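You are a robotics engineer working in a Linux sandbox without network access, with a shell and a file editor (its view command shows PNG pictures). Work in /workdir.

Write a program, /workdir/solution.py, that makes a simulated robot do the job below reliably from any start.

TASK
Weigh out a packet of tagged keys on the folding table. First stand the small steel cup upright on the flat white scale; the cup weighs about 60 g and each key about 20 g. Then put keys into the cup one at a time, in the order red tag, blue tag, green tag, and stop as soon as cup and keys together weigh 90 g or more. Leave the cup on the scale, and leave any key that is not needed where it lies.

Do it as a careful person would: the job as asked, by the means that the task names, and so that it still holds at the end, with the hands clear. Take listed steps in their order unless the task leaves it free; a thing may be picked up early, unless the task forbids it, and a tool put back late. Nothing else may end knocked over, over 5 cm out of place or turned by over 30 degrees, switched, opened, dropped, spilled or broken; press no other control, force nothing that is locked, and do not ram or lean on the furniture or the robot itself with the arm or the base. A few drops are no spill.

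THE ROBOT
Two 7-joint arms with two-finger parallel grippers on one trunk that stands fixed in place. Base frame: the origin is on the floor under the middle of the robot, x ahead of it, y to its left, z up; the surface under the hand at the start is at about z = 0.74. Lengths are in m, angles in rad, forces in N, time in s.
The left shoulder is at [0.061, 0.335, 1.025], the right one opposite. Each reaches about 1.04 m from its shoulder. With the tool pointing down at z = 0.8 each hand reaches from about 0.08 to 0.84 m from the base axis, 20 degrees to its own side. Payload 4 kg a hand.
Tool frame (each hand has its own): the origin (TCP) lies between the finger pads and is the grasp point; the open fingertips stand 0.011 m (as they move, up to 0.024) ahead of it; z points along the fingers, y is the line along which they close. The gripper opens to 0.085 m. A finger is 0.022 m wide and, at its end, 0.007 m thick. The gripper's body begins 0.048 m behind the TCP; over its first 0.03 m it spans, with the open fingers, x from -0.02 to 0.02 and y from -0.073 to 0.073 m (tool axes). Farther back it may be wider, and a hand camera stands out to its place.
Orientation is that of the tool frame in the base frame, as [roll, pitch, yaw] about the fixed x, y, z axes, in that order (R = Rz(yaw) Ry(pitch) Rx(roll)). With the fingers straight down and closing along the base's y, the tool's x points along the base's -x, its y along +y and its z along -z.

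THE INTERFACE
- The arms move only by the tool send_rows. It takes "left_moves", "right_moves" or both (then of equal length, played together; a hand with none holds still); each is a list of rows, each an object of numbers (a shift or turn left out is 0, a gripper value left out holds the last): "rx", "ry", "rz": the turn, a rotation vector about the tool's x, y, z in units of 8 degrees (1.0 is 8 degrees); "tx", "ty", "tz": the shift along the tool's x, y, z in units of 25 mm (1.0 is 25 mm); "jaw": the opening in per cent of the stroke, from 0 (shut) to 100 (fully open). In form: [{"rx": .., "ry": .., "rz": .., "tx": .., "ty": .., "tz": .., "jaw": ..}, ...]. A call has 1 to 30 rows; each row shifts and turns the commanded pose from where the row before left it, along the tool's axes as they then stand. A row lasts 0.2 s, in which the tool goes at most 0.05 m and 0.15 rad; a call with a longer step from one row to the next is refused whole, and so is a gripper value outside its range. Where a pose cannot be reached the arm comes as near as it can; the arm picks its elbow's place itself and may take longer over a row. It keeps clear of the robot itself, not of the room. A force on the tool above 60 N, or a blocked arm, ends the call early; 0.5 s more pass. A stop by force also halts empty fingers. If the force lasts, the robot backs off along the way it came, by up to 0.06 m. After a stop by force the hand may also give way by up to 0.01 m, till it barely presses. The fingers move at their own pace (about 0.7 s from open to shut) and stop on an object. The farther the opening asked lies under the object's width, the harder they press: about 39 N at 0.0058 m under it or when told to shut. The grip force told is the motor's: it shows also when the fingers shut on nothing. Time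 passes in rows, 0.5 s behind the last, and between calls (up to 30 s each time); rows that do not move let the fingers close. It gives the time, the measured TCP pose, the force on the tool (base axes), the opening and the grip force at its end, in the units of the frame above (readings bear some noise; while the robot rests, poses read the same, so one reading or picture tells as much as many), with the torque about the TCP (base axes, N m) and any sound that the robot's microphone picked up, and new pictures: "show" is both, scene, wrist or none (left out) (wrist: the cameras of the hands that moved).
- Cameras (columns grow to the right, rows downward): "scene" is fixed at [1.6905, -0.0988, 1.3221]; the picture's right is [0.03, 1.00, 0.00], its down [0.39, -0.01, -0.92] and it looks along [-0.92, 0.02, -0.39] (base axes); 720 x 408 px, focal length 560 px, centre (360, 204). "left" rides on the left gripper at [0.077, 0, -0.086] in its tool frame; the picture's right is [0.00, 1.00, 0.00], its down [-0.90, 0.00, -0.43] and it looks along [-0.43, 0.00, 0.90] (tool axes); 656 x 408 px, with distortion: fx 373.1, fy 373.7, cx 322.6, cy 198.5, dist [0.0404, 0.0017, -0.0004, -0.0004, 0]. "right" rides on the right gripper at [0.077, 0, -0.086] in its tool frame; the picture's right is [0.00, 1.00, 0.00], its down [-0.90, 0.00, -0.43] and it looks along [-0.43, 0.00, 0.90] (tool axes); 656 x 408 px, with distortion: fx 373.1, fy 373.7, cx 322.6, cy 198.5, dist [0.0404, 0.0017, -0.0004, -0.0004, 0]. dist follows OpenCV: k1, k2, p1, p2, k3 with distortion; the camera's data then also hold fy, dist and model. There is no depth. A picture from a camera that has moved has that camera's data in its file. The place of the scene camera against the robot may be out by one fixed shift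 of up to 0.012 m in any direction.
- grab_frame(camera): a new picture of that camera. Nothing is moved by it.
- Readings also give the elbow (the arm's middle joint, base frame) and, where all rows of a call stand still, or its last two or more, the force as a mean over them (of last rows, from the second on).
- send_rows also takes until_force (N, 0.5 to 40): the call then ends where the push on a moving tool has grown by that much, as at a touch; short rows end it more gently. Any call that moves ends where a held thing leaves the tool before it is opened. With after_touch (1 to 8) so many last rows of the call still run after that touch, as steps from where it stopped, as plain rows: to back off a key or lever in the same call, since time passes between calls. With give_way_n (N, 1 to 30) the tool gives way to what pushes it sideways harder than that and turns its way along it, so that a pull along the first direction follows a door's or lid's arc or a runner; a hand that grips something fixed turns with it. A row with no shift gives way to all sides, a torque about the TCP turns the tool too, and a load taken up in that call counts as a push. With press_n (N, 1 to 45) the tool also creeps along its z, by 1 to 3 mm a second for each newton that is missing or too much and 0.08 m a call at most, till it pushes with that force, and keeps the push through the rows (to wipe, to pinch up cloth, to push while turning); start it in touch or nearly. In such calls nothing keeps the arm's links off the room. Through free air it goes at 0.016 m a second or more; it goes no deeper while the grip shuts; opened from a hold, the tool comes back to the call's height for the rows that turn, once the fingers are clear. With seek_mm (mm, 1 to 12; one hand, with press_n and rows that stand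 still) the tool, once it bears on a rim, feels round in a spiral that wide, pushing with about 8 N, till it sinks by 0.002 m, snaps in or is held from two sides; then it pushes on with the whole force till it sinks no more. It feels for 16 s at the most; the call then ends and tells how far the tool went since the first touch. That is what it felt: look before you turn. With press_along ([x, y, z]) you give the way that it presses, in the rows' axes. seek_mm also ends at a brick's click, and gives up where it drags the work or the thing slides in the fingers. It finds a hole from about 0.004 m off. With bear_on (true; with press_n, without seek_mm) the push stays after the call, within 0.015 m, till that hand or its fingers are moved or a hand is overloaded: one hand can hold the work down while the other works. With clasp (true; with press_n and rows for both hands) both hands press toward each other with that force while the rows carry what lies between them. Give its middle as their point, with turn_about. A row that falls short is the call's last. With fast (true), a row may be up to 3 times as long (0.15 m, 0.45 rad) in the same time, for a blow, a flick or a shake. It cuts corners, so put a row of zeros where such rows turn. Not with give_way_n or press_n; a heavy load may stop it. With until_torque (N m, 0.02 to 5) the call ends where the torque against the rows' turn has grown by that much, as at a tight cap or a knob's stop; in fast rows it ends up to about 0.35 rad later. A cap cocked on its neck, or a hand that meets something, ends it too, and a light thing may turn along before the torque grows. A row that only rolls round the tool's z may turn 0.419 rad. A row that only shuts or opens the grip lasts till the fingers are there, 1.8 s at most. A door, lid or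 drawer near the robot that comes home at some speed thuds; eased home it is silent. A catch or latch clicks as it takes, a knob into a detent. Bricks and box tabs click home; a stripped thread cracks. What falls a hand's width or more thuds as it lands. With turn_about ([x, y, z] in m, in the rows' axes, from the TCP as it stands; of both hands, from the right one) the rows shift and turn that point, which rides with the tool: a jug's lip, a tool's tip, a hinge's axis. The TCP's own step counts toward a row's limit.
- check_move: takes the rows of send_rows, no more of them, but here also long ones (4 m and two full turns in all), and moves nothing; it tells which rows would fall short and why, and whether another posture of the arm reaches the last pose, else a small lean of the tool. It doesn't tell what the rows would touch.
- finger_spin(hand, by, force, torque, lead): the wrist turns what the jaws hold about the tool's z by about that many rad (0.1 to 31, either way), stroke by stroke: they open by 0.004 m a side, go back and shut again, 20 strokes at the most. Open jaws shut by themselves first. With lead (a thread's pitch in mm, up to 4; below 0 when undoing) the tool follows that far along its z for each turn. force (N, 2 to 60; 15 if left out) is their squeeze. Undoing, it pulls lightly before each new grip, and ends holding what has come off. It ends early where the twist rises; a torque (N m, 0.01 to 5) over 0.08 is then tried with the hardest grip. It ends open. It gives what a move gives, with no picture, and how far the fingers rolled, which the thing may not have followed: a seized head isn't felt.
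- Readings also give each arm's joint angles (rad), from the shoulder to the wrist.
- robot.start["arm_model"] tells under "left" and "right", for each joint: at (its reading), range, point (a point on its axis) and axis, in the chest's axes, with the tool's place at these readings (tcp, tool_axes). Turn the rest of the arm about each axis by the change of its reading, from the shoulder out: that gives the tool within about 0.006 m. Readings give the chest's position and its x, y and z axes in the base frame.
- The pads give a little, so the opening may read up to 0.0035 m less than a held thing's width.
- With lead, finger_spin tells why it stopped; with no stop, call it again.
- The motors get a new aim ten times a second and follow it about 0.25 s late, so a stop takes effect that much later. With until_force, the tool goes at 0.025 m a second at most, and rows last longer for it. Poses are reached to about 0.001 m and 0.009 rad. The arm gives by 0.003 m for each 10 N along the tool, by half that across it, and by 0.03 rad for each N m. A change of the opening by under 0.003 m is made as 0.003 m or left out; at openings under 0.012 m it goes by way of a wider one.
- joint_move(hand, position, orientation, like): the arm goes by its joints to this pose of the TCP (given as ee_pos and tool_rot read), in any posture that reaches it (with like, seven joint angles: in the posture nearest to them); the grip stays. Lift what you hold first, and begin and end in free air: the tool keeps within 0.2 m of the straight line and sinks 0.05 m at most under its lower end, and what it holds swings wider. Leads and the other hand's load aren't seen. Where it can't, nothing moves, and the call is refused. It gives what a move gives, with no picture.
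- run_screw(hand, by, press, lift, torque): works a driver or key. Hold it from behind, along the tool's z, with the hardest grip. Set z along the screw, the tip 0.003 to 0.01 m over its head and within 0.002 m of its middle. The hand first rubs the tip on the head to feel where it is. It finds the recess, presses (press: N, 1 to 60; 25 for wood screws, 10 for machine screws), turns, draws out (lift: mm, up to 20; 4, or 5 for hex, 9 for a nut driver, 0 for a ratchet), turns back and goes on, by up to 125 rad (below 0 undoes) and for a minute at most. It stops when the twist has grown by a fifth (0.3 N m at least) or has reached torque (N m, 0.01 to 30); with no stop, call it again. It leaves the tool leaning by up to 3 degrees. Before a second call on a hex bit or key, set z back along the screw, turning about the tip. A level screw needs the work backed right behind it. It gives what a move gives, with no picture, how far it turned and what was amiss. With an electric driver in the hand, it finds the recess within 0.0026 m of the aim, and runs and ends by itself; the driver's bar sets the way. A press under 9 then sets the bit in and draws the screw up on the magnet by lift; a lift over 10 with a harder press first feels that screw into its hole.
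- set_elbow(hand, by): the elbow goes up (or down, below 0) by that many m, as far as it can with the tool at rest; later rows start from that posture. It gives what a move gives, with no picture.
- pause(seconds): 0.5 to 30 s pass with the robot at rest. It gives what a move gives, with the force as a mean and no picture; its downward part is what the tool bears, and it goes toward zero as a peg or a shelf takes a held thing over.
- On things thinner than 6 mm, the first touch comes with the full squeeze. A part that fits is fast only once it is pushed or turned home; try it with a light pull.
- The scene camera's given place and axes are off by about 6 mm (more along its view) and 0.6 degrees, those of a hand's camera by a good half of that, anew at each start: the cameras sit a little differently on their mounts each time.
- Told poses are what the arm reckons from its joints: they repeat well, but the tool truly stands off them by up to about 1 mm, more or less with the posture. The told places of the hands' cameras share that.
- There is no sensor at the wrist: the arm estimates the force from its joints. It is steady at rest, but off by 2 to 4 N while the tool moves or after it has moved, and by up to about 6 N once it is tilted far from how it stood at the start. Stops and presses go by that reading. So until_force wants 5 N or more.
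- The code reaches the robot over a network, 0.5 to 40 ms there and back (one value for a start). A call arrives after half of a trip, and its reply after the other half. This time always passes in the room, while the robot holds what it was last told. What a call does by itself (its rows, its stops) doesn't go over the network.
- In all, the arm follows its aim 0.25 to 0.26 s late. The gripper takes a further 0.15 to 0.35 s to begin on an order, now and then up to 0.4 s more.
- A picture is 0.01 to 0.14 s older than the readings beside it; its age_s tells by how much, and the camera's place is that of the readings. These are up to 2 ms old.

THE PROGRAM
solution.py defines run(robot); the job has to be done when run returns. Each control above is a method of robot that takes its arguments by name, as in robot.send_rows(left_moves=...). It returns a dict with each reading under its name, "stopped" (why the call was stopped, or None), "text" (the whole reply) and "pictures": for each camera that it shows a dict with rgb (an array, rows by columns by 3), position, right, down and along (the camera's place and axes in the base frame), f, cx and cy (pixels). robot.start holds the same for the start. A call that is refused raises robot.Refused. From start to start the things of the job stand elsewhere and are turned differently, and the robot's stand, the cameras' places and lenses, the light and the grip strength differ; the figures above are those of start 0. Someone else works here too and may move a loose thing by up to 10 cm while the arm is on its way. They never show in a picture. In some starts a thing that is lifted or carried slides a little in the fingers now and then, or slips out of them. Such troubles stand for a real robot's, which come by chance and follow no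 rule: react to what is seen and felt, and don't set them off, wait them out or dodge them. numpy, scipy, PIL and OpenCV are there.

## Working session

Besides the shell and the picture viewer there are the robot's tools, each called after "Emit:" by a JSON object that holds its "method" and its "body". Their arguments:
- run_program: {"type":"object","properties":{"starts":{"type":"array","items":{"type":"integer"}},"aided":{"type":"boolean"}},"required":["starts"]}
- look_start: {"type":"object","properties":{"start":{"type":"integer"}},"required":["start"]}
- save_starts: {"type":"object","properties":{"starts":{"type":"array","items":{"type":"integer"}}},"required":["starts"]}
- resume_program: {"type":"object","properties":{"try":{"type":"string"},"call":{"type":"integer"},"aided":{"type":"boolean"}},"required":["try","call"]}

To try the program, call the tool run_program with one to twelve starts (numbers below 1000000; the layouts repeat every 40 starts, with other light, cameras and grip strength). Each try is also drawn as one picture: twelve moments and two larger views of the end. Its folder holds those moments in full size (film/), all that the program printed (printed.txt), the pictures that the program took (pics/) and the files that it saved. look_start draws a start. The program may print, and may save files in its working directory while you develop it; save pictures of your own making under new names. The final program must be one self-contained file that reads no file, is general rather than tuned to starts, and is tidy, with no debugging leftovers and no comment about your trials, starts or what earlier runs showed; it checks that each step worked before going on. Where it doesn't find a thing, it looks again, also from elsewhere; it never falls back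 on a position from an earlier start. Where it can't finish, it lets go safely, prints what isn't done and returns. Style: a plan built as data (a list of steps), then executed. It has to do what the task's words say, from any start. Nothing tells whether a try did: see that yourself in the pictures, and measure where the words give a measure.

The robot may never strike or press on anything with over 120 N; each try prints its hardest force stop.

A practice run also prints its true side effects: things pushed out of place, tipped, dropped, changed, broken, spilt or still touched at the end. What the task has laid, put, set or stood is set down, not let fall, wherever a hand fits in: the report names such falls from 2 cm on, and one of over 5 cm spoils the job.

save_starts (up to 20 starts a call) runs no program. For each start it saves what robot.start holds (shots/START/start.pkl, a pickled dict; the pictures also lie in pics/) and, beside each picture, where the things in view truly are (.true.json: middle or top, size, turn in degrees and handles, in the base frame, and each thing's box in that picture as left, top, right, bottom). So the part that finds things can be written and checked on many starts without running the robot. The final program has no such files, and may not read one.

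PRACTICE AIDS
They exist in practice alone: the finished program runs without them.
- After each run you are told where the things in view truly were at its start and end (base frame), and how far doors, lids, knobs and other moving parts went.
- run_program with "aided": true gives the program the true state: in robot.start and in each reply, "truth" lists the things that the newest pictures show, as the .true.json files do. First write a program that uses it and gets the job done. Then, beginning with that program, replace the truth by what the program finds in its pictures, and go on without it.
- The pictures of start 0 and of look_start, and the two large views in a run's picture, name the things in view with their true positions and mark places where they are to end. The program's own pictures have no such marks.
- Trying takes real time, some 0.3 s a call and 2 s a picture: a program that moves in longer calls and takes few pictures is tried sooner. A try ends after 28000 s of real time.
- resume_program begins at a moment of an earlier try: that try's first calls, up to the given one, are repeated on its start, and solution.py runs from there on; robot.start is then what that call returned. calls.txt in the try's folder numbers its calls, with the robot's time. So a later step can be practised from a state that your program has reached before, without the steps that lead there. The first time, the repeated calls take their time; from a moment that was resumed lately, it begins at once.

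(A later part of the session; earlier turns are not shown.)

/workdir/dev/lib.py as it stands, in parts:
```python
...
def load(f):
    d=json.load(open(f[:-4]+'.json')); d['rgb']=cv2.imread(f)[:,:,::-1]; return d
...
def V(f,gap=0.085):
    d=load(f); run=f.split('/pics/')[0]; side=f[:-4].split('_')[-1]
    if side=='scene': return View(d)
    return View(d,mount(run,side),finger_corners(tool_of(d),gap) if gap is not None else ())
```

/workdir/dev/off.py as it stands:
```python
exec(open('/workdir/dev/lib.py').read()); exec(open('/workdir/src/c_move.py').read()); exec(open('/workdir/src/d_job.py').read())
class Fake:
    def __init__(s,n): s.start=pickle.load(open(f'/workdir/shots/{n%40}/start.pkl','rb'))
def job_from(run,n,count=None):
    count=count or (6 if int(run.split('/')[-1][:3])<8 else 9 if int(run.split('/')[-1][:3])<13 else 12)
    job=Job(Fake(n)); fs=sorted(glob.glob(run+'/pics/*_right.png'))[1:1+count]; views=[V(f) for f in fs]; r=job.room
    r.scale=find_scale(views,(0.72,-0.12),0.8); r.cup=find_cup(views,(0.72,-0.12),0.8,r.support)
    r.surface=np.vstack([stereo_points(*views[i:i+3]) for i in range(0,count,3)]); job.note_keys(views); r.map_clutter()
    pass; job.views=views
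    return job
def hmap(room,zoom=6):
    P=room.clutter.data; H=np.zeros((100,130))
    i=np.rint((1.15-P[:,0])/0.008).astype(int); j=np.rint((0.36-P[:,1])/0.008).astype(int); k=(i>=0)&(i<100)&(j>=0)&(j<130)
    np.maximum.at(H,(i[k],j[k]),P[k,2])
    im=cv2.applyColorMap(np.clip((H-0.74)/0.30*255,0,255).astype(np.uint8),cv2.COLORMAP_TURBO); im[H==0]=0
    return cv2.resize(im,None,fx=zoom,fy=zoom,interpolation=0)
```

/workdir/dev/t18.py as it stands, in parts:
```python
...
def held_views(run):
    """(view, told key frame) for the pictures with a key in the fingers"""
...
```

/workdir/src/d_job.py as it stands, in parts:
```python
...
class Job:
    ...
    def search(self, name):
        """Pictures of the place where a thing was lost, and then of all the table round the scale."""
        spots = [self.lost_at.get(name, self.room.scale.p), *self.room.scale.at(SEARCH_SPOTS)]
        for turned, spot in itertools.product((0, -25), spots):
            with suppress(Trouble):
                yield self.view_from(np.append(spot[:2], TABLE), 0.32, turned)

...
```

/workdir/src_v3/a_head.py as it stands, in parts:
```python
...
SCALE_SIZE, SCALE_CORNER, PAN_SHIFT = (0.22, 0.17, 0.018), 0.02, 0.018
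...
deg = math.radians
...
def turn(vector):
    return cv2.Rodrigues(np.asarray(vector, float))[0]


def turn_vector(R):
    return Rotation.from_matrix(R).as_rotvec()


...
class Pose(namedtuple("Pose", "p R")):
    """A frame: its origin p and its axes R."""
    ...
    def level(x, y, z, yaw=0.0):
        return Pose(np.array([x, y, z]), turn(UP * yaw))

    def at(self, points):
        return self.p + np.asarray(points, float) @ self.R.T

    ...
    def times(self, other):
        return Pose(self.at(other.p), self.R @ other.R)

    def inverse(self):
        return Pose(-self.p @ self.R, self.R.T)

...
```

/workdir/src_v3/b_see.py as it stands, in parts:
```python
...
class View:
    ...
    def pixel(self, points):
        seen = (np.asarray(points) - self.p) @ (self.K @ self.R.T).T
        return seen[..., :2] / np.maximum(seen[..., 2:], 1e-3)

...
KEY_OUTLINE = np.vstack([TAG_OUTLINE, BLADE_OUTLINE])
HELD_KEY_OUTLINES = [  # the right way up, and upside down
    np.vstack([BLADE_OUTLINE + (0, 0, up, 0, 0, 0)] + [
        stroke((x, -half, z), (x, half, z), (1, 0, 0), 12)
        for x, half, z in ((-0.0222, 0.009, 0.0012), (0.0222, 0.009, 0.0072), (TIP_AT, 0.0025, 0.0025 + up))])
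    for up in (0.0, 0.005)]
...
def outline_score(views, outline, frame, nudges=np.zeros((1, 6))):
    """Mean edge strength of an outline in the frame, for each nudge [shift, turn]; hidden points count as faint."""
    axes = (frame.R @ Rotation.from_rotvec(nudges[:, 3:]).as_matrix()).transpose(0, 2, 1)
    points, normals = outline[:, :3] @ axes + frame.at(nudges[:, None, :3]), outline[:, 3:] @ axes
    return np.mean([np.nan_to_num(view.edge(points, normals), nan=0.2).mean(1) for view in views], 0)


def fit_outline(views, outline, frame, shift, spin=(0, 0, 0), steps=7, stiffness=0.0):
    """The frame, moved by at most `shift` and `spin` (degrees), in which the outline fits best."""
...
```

```bash
cd /workdir && grep -n -E "plan|feel|grip|raised|DONE" runs/015_start109/log.txt | cut -c1-250 | tail -32; grep -E "plan|raised" runs/015_start107/log.txt | cut -c1-200; ls runs/015_start110/pics | grep png | tr '\n' ' '
```

```text
52:    close_in DONE scale=[ 0.7699 -0.1205  0.758 ] cup=[ 0.7884 -0.1222  0.836 ] keys={'blue': (array([ 0.6949, -0.0001,  0.74  ]), 17), 'green': (array([ 0.5224, -0.0698,  0.74  ]), -180)} packed={}
53:    feel True left t=105.2 p=[ 0.6277 -0.1411  0.7641] z=[-0.   -0.17 -0.98] gap=0.0372 elbow=[0.39 0.1  1.15] q=[ 0.62  1.27 -0.03  0.56 -0.12  1.21 -2.16] left=[-0.0002 -0.0007  0.0115]
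54:    grip left t=107.0 p=[ 0.6286 -0.1407  0.7662] z=[ 0.01 -0.17 -0.98] gap=0.0281 elbow=[0.39 0.1  1.15] q=[ 0.63  1.26 -0.03  0.58 -0.12  1.2  -2.17]
56:    take_key DONE scale=[ 0.7699 -0.1205  0.758 ] cup=[ 0.7884 -0.1222  0.836 ] keys={'blue': (array([ 0.6949, -0.0001,  0.74  ]), 17), 'green': (array([ 0.5224, -0.0698,  0.74  ]), -180)} packed={}
62:    feel False left t=123.2 p=[ 0.7859 -0.1205  0.8602] z=[ 0.7  -0.44 -0.55] gap=0.0281 elbow=[0.35 0.12 1.24] q=[ 0.65  1.03  0.19  1.27  0.61 -0.17 -0.73] left=[-0.0001 -0.0004 -0.0013]
64:    insert_key DONE scale=[ 0.7699 -0.1205  0.758 ] cup=[ 0.7899 -0.1226  0.836 ] keys={'blue': (array([ 0.6949, -0.0001,  0.74  ]), 17), 'green': (array([ 0.5224, -0.0698,  0.74  ]), -180)} packed={}
67:    weigh DONE scale=[ 0.7709 -0.1212  0.758 ] cup=[ 0.7896 -0.1227  0.836 ] keys={'blue': (array([ 0.6967, -0.0014,  0.74  ]), 17), 'green': (array([ 0.5224, -0.0698,  0.74  ]), -180)} packed={'red': -0.6452156427522984}
68:plan left -4.75 [ 0.6848 -0.0051  0.7657] hold [-0.0125  0.      0.0257] [ 0.1736 -0.     -0.9848] az 17 gap 0.037 roll -134 slide None
71:plan left -4.55 [ 0.6859 -0.0022  0.7657] hold [-0.0075  0.      0.0257] [ 0.1736 -0.     -0.9848] az 17 gap 0.044 roll -135 slide None
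74:    close_in DONE scale=[ 0.7709 -0.1212  0.758 ] cup=[ 0.7896 -0.1227  0.836 ] keys={'green': (array([ 0.5224, -0.0698,  0.74  ]), -180)} packed={'red': -0.6452156427522984}
75:    feel True left t=148.7 p=[ 0.6855 -0.0025  0.7745] z=[ 0.17  0.05 -0.98] gap=0.0441 elbow=[0.44 0.22 1.16] q=[ 0.3   1.26 -0.81  0.81  0.96  1.24  1.92] left=[-0.0004 -0.0003  0.0227]
76:    grip raised the fingers did not shut on it
77:    take_key raised the fingers did not shut on it
78:    recover DONE scale=[ 0.7709 -0.1212  0.758 ] cup=[ 0.7896 -0.1227  0.836 ] keys={'green': (array([ 0.5224, -0.0698,  0.74  ]), -180)} packed={'red': -0.6452156427522984}
81:    seek_key DONE scale=[ 0.7709 -0.1212  0.758 ] cup=[ 0.7896 -0.1227  0.836 ] keys={'green': (array([ 0.5224, -0.0698,  0.74  ]), -180), 'blue': (array([ 0.6969, -0.0007,  0.74  ]), 17)} packed={'red': -0.6452156427522984}
82:plan left -5.01 [ 0.6883 -0.0032  0.7647] hold [-0.009   0.      0.0247] [ 0.  0. -1.] az 0 gap 0.037 roll -135 slide None
85:plan left -4.86 [ 0.6891 -0.0013  0.7647] hold [-0.004   0.      0.0247] [ 0.  0. -1.] az 0 gap 0.044 roll -135 slide None
88:    close_in DONE scale=[ 0.7709 -0.1212  0.758 ] cup=[ 0.7896 -0.1227  0.836 ] keys={'green': (array([ 0.5224, -0.0698,  0.74  ]), -180)} packed={'red': -0.6452156427522984}
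89:    feel True left t=181.6 p=[ 0.6897 -0.0012  0.7733] z=[ 0.  0. -1.] gap=0.0441 elbow=[0.45 0.2  1.12] q=[ 0.34  1.36 -0.83  0.48  0.82  1.45  2.16] left=[0.0006 0.0001 0.0225]
90:    grip raised the fingers did not shut on it
91:    take_key raised the fingers did not shut on it
92:    recover DONE scale=[ 0.7709 -0.1212  0.758 ] cup=[ 0.7896 -0.1227  0.836 ] keys={'green': (array([ 0.5224, -0.0698,  0.74  ]), -180)} packed={'red': -0.6452156427522984}
95:    seek_key DONE scale=[ 0.7709 -0.1212  0.758 ] cup=[ 0.7896 -0.1227  0.836 ] keys={'green': (array([ 0.5224, -0.0698,  0.74  ]), -180), 'blue': (array([ 0.6967, -0.0009,  0.74  ]), 17)} packed={'red': -0.6452156427522984}
96:plan left -5.59 [ 0.6815 -0.0055  0.766 ] hold [-0.0158  0.      0.026 ] [ 0.342  -0.     -0.9397] az 17 gap 0.037 roll -134 slide None
99:plan left -5.56 [ 0.6775 -0.0048  0.766 ] hold [-0.0158  0.      0.026 ] [ 0.342  -0.     -0.9397] az 17 gap 0.037 roll -134 slide None
102:    close_in DONE scale=[ 0.7709 -0.1212  0.758 ] cup=[ 0.7896 -0.1227  0.836 ] keys={'green': (array([ 0.5224, -0.0698,  0.74  ]), -180)} packed={'red': -0.6452156427522984}
103:    feel True left t=213.2 p=[ 0.6779 -0.0035  0.7651] z=[ 0.32  0.1  -0.94] gap=0.0365 elbow=[0.42 0.2  1.19] q=[ 0.35  1.17 -0.65  1.05  1.06  1.04  1.67] left=[0.0004 0.0013 0.0122]
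104:    grip left t=215.0 p=[ 0.6772 -0.0054  0.7669] z=[ 0.33  0.1  -0.94] gap=0.0281 elbow=[0.42 0.2  1.19] q=[ 0.36  1.17 -0.65  1.05  1.06  1.05  1.67]
106:    take_key DONE scale=[ 0.7709 -0.1212  0.758 ] cup=[ 0.7896 -0.1227  0.836 ] keys={'green': (array([ 0.5224, -0.0698,  0.74  ]), -180)} packed={'red': -0.6452156427522984}
112:    feel False left t=230.7 p=[ 0.7691 -0.1109  0.8758] z=[ 0.7  -0.44 -0.56] gap=0.0281 elbow=[0.34 0.12 1.26] q=[ 0.66  0.97  0.21  1.35  0.62 -0.19 -0.74] left=[-0.0004 -0.0004 -0.0007]
114:    insert_key DONE scale=[ 0.7709 -0.1212  0.758 ] cup=[ 0.7902 -0.1235  0.836 ] keys={'green': (array([ 0.5224, -0.0698,  0.74  ]), -180)} packed={'red': -0.6452156427522984}
117:    weigh DONE scale=[ 0.7706 -0.1219  0.758 ] cup=[ 0.7889 -0.1233  0.836 ] keys={'green': (array([ 0.5224, -0.0698,  0.74  ]), -180)} packed={'red': -0.6452156427522984, 'blue': -0.7425689564289779}
plan right -1.05 [ 0.8003 -0.3481  0.805 ] hold [-0.    -0.    -0.022] [ 0.5    0.    -0.866] az -50 gap 0.085 roll -48 slide None
plan left -0.93 [ 0.5929 -0.146   0.7657] hold [-0.0125  0.      0.0257] [ 0.1736 -0.     -0.9848] az 24 gap 0.044 roll -114 slide None
plan left -0.93 [ 0.593  -0.1456  0.7657] hold [-0.0125  0.      0.0257] [ 0.1736 -0.     -0.9848] az 24 gap 0.044 roll -114 slide None
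plan right -3.06 [0.5979 0.0654 0.7657] hold [-0.0125  0.      0.0257] [ 0.1736 -0.     -0.9848] az -22 gap 0.044 roll 121 slide None
plan left -3.0 [0.5987 0.0633 0.7657] hold [-0.0125  0.      0.0257] [ 0.1736 -0.     -0.9848] az -21 gap 0.044 roll -174 slide None
plan left -3.03 [0.5993 0.0641 0.7657] hold [-0.0125  0.      0.0257] [ 0.1736 -0.     -0.9848] az -21 gap 0.044 roll -175 slide None
000_left.png 000_right.png 000_scene.png 009_right.png 012_right.png 016_right.png 019_right.png 023_right.png 026_right.png 030_right.png 033_right.png 037_right.png 040_right.png 044_right.png 047_right.png 051_right.png 054_right.png 058_right.png 069_right.png 078_left.png 083_left.png 092_left.png 103_left.png 108_left.png 111_left.png 118_left.png 121_left.png 126_left.png 129_left.png 138_left.png 145_left.png 149_left.png 154_left.png 161_left.png 165_left.png 172_left.png 177_left.png 184_left.png 188_left.png 195_left.png 199_left.png 206_left.png 210_left.png 217_left.png 
```

```bash
cd /workdir && cat dev/lib.py; cat dev/t18.py; cat runs/015_start110/pics/138_left.json | head -c 900; grep -h "^held" runs/*/log.txt | awk '{print}' | python3 -c "
import sys,re
v=[float(re.search(r'\] (-?\d+\.\d) tip',l).group(1)) for l in sys.stdin if re.search(r'\] (-?\d+\.\d) tip',l)]
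from collections import Counter; print(sorted(Counter(v).items()))"
```

```text
import json,pickle,glob,time,sys,os
exec(open('/workdir/src/a_head.py').read()); exec(open('/workdir/src/b_see.py').read())
np.set_printoptions(precision=4,suppress=True,linewidth=200)
def load(f):
    d=json.load(open(f[:-4]+'.json')); d['rgb']=cv2.imread(f)[:,:,::-1]; return d
CAM=Pose(np.array([0.077,0,-0.086]),Rotation.from_matrix(np.array([[0,1,0],[-0.9024,0,-0.4309],[-0.4309,0,0.9024]]).T).as_matrix())
def tool_of(d):
    v=View(d); return Pose(v.p,v.R).times(CAM.inverse())
_m={}
def mount(run,side):
    if (run,side) not in _m:
        d=load(f'{run}/pics/000_{side}.png'); _m[run,side]=measure_mount(View(d),tool_of(d))
    return _m[run,side]
def V(f,gap=0.085):
    d=load(f); run=f.split('/pics/')[0]; side=f[:-4].split('_')[-1]
    if side=='scene': return View(d)
    return View(d,mount(run,side),finger_corners(tool_of(d),gap) if gap is not None else ())
exec(open('/workdir/dev/off.py').read())
import re
def held_views(run):
    """(view, told key frame) for the pictures with a key in the fingers"""
    L=open(run+'/log.txt').read().splitlines(); fs=sorted(glob.glob(run+'/pics/*_[lr]*.png'))[2:]
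    i=-1; out=[]; hold=None
    for l in L:
        if l.strip().startswith('look '): i+=1
        if l.startswith('plan') and 'none' not in l[:10]:
            m=re.findall(r'\[([^\]]*)\]',l); hp=np.array(m[1].split(),float); z=np.array(m[2].split(),float)
        if l.startswith('held'):
            tilt=round(math.degrees(math.asin(z[0]))); side=round(math.degrees(math.atan2(z[1],-z[2])))
            R=tag_hold(tilt,side,0).R
            v=V(fs[i],0.028); tool=tool_of(load(fs[i]))
            out.append((fs[i],v,tool.times(Pose(hp,R).inverse()),l))
    return out
if __name__=='__main__':
    for run in sys.argv[1:]:
        o=run[5:]
        for f,v,told,l in held_views(run):
            o+=' |'
            for ol in HELD_KEY_OUTLINES:
                seen=fit_outline([v],ol,told,(0.014, 0, 0.01), (0, 22, 0), steps=23, stiffness=0.01); d=told.inverse().times(seen)
                o+=f" [{d.p[0]*1000:.0f} {d.p[2]*1000:.0f} {np.degrees(turn_vector(d.R))[1]:.0f} {outline_score([v],ol,seen)[0]:.2f}]"
        print(o)
{"position": [0.7066, -0.0058, 1.0547], "right": [-0.466, -0.8848, -0.0031], "down": [-0.8036, 0.4246, -0.4171], "along": [0.3703, -0.1919, -0.9088], "f": 373.1, "cx": 322.6, "cy": 198.5, "fy": 373.7, "dist": [0.0404, 0.0017, -0.0004, -0.0004, 0], "model": "radial", "age_s": 0.029}[(-16.0, 1), (-2.0, 1), (0.0, 17), (1.0, 3), (2.0, 3), (3.0, 2), (4.0, 6), (5.0, 1), (14.0, 2)]
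```

View /workdir/runs/015_start110/pics/138_left.png

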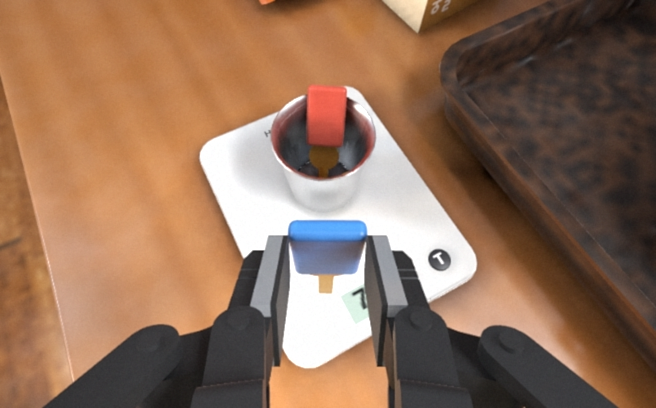

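```bash
cd /workdir && cat > dev/t26.py <<'E'
exec(open('/workdir/dev/t18.py').read().split("if __name__")[0])
ims=[]
for run in sys.argv[1:]:
  for f,v,told,l in held_views(run):
    print(f,l)
    for ol in HELD_KEY_OUTLINES:
        for base in (-60,-40,-20,0,20,40,60):
            c=(-0.009,0,0.004); piv=Pose(np.array(c),turn((0,deg(base),0))).times(Pose(-np.array(c),np.eye(3)))
            seen=fit_outline([v],ol,told.times(piv),(0.014, 0, 0.01), (0, 10, 0), steps=21); d=told.inverse().times(seen)
            print(f" [{d.p[0]*1000:.0f} {d.p[2]*1000:.0f} {np.degrees(turn_vector(d.R))[1]:.0f} {outline_score([v],ol,seen)[0]:.2f}]",end='')
        print()
    im=cv2.resize(v.rgb[150:408,230:430,::-1],None,fx=3,fy=3)
    for p in v.pixel(told.at(KEY_OUTLINE[:,:3])): cv2.circle(im,(int((p[0]-230)*3),int((p[1]-150)*3)),2,(0,255,0),-1)
    ims.append(im)
cv2.imwrite('view/m1.png',np.hstack(ims))
E
python3 dev/t26.py runs/015_start110; grep -l "^held.* 14.0 tip" runs/*/log.txt;  grep -h "^held.* 14.0 tip" runs/*/log.txt
```

```text
runs/015_start110/pics/092_left.png held [ 0.003  -0.     -0.0031] 0.0 tip [ 0.003   0.     -0.0031]
 [5 2 -66 0.31] [-5 15 -52 0.30] [-10 -9 -11 0.40] [4 -4 -0 0.62] [-0 6 9 0.44] [-1 -17 35 0.20] [-10 -18 70 0.18]
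 [5 2 -66 0.30] [-4 15 -34 0.30] [-10 -9 -16 0.38] [10 -12 0 0.56] [-5 3 9 0.49] [1 -21 38 0.18] [-5 10 69 0.22]
runs/015_start110/pics/138_left.png held [0.001  0.     0.0011] -16.0 tip [-0.0023  0.      0.0237]
 [-8 17 -48 0.31] [-7 16 -41 0.30] [6 8 -29 0.26] [16 8 -3 0.24] [-8 -8 28 0.48] [-15 0 29 0.45] [-23 0 71 0.26]
 [-8 17 -48 0.31] [-7 16 -43 0.30] [7 8 -30 0.27] [16 8 -3 0.25] [-5 -12 30 0.39] [-0 -18 30 0.39] [-6 13 51 0.26]
runs/015_start107/log.txt
runs/015_start108/log.txt
held [-0.0055  0.     -0.0001] 14.0 tip [-0.0078 -0.     -0.0189]
held [-0.0024  0.     -0.005 ] 14.0 tip [-0.0048  0.     -0.0242]
```

View /workdir/view/m1.png

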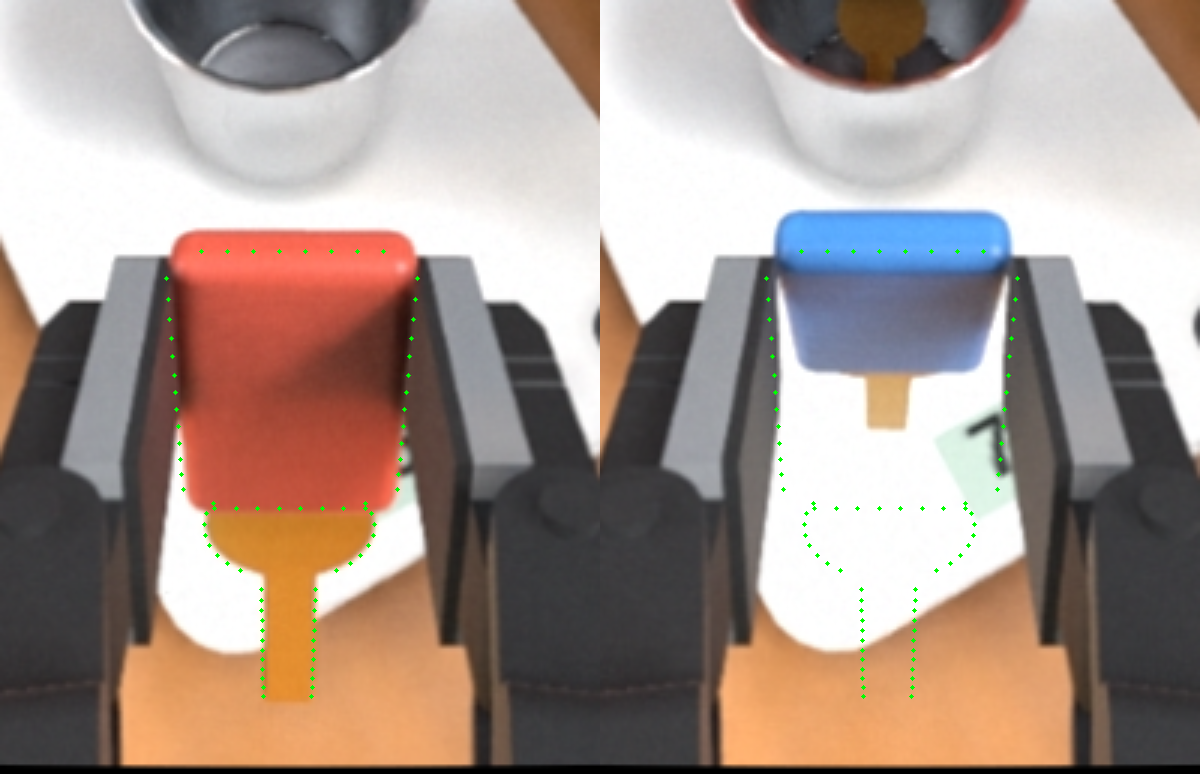

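```bash
cd /workdir && python3 - <<'E'
import json,glob
d=json.load(open(glob.glob('shots/29/*scene*.true.json')[0] if glob.glob('shots/29/*scene*.true.json') else glob.glob('shots/29/**/*scene*.true.json',recursive=True)[0]))
for t in (d if isinstance(d,list) else d.get('things',d)): print(t)
E
cat > dev/t27.py <<'E'
exec(open('/workdir/dev/off.py').read())
def ring(size,c,z):
    P=[]
    for sx,sy,a in ((1,1,0),(-1,1,90),(-1,-1,180),(1,-1,270)):
        for b in range(a,a+91,15): P.append((sx*(size[0]/2-c)+c*math.cos(deg(b)),sy*(size[1]/2-c)+c*math.sin(deg(b)),z))
    return np.array(P)
ims=[]
for f,sc,box in (('runs/015_start109/pics/112_left.png',(0.770,-0.12),(0,40,400,340)),('runs/015_start110/pics/154_left.png',(0.82,-0.07),(0,30,400,330))):
    v=V(f,None); x0,y0,x1,y1=box; raw=cv2.resize(v.rgb[y0:y1,x0:x1,::-1],None,fx=2.2,fy=2.2,interpolation=cv2.INTER_CUBIC); im=raw.copy()
    for z,col in ((0,(0,0,255)),(-0.018,(0,255,0))):
        px=(v.pixel(Pose.level(*sc,0.758).at(ring(SCALE_SIZE,0.02,z)))-(x0,y0))*2.2
        cv2.polylines(im,[px.astype(np.int32)],True,col,1)
    ims.append(np.hstack([raw,im]))
cv2.imwrite('view/m1.png',np.vstack(ims))
E
python3 dev/t27.py
```

```text
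{'name': 'steel cup', 'centre': [0.75, -0.35, 0.787], 'size': [0.074, 0.072, 0.078], 'yaw': -90.0, 'tilt': 0, 'foot_top_z': [0.748, 0.826], 'box': [221, 269, 274, 331]}
{'name': 'packing scale pan', 'top': [0.788, -0.12, 0.758], 'size': [0.146, 0.14], 'yaw': -90.0}
{'name': 'house key with tag', 'centre': [0.628, -0.182, 0.744], 'size': [0.028, 0.102, 0.008], 'yaw': 0.0, 'tilt': 0, 'foot_top_z': [0.74, 0.748], 'box': [338, 291, 398, 299]}
{'name': 'house key with tag', 'centre': [0.722, 0.008, 0.744], 'size': [0.028, 0.102, 0.008], 'yaw': 106.0, 'tilt': 0, 'foot_top_z': [0.74, 0.748], 'box': [470, 309, 513, 348]}
{'name': 'white kettle lid', 'centre': [0.553, -0.421, 0.963], 'handles': [[0.569, -0.426, 0.986]], 'moves': 'turns', 'axis': [-0.34, -0.94, 0.0], 'pivot': [0.499, -0.4, 0.963], 'now': -0.0, 'shut_open': [0.0, 82.0], 'box': [197, 145, 267, 169]}
{'name': 'white kettle', 'centre': [0.527, -0.411, 0.862], 'size': [0.219, 0.156, 0.196], 'yaw': 160.0, 'tilt': 0, 'foot_top_z': [0.764, 0.96], 'handles': [[0.439, -0.378, 0.877]], 'box': [195, 155, 284, 283]}
{'name': 'white kettle switch', 'centre': [0.538, -0.312, 0.786], 'handles': [[0.537, -0.307, 0.79]], 'moves': 'turns', 'axis': [-0.99, -0.17, 0.0], 'pivot': [0.544, -0.35, 0.786], 'now': 0.0, 'shut_open': [0.0, 14.0], 'box': [283, 248, 309, 256]}
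{'name': 'kettle base', 'centre': [0.557, -0.421, 0.759], 'size': [0.179, 0.179, 0.023], 'yaw': 160.0, 'tilt': 0, 'foot_top_z': [0.748, 0.771], 'box': [189, 255, 291, 295]}
{'name': 'wicker tray', 'centre': [0.62, -0.415, 0.767], 'size': [0.31, 0.44, 0.055], 'yaw': -90.0, 'tilt': 0, 'foot_top_z': [0.74, 0.795], 'box': [71, 223, 337, 364]}
{'name': 'kettle base plug', 'centre': [0.7, -0.588, 0.93], 'size': [0.036, 0.04, 0.043], 'yaw': 180.0, 'tilt': 90, 'foot_top_z': [0.91, 0.95], 'box': [87, 184, 116, 222]}
{'name': 'kettle base cord', 'centre': [0.648, -0.549, 0.824], 'corners': [[0.705, -0.572, 0.83], [0.565, -0.514, 0.763], [0.565, -0.514, 0.763], [0.7, -0.577, 0.872]], 'top_z': 0.9, 'box': [105, 221, 191, 270]}
{'name': 'house key with tag', 'centre': [0.494, -0.07, 0.744], 'size': [0.028, 0.102, 0.008], 'yaw': -90.0, 'tilt': 0, 'foot_top_z': [0.74, 0.748], 'box': [421, 257, 438, 278]}
{'name': 'packing scale tare button', 'centre': [0.684, -0.175, 0.759], 'handles': [[0.684, -0.175, 0.761]], 'moves': 'slides', 'axis': [0.0, 0.0, -1.0], 'now': -0.0, 'shut_open': [0.0, 0.002], 'box': [365, 300, 377, 307]}
```

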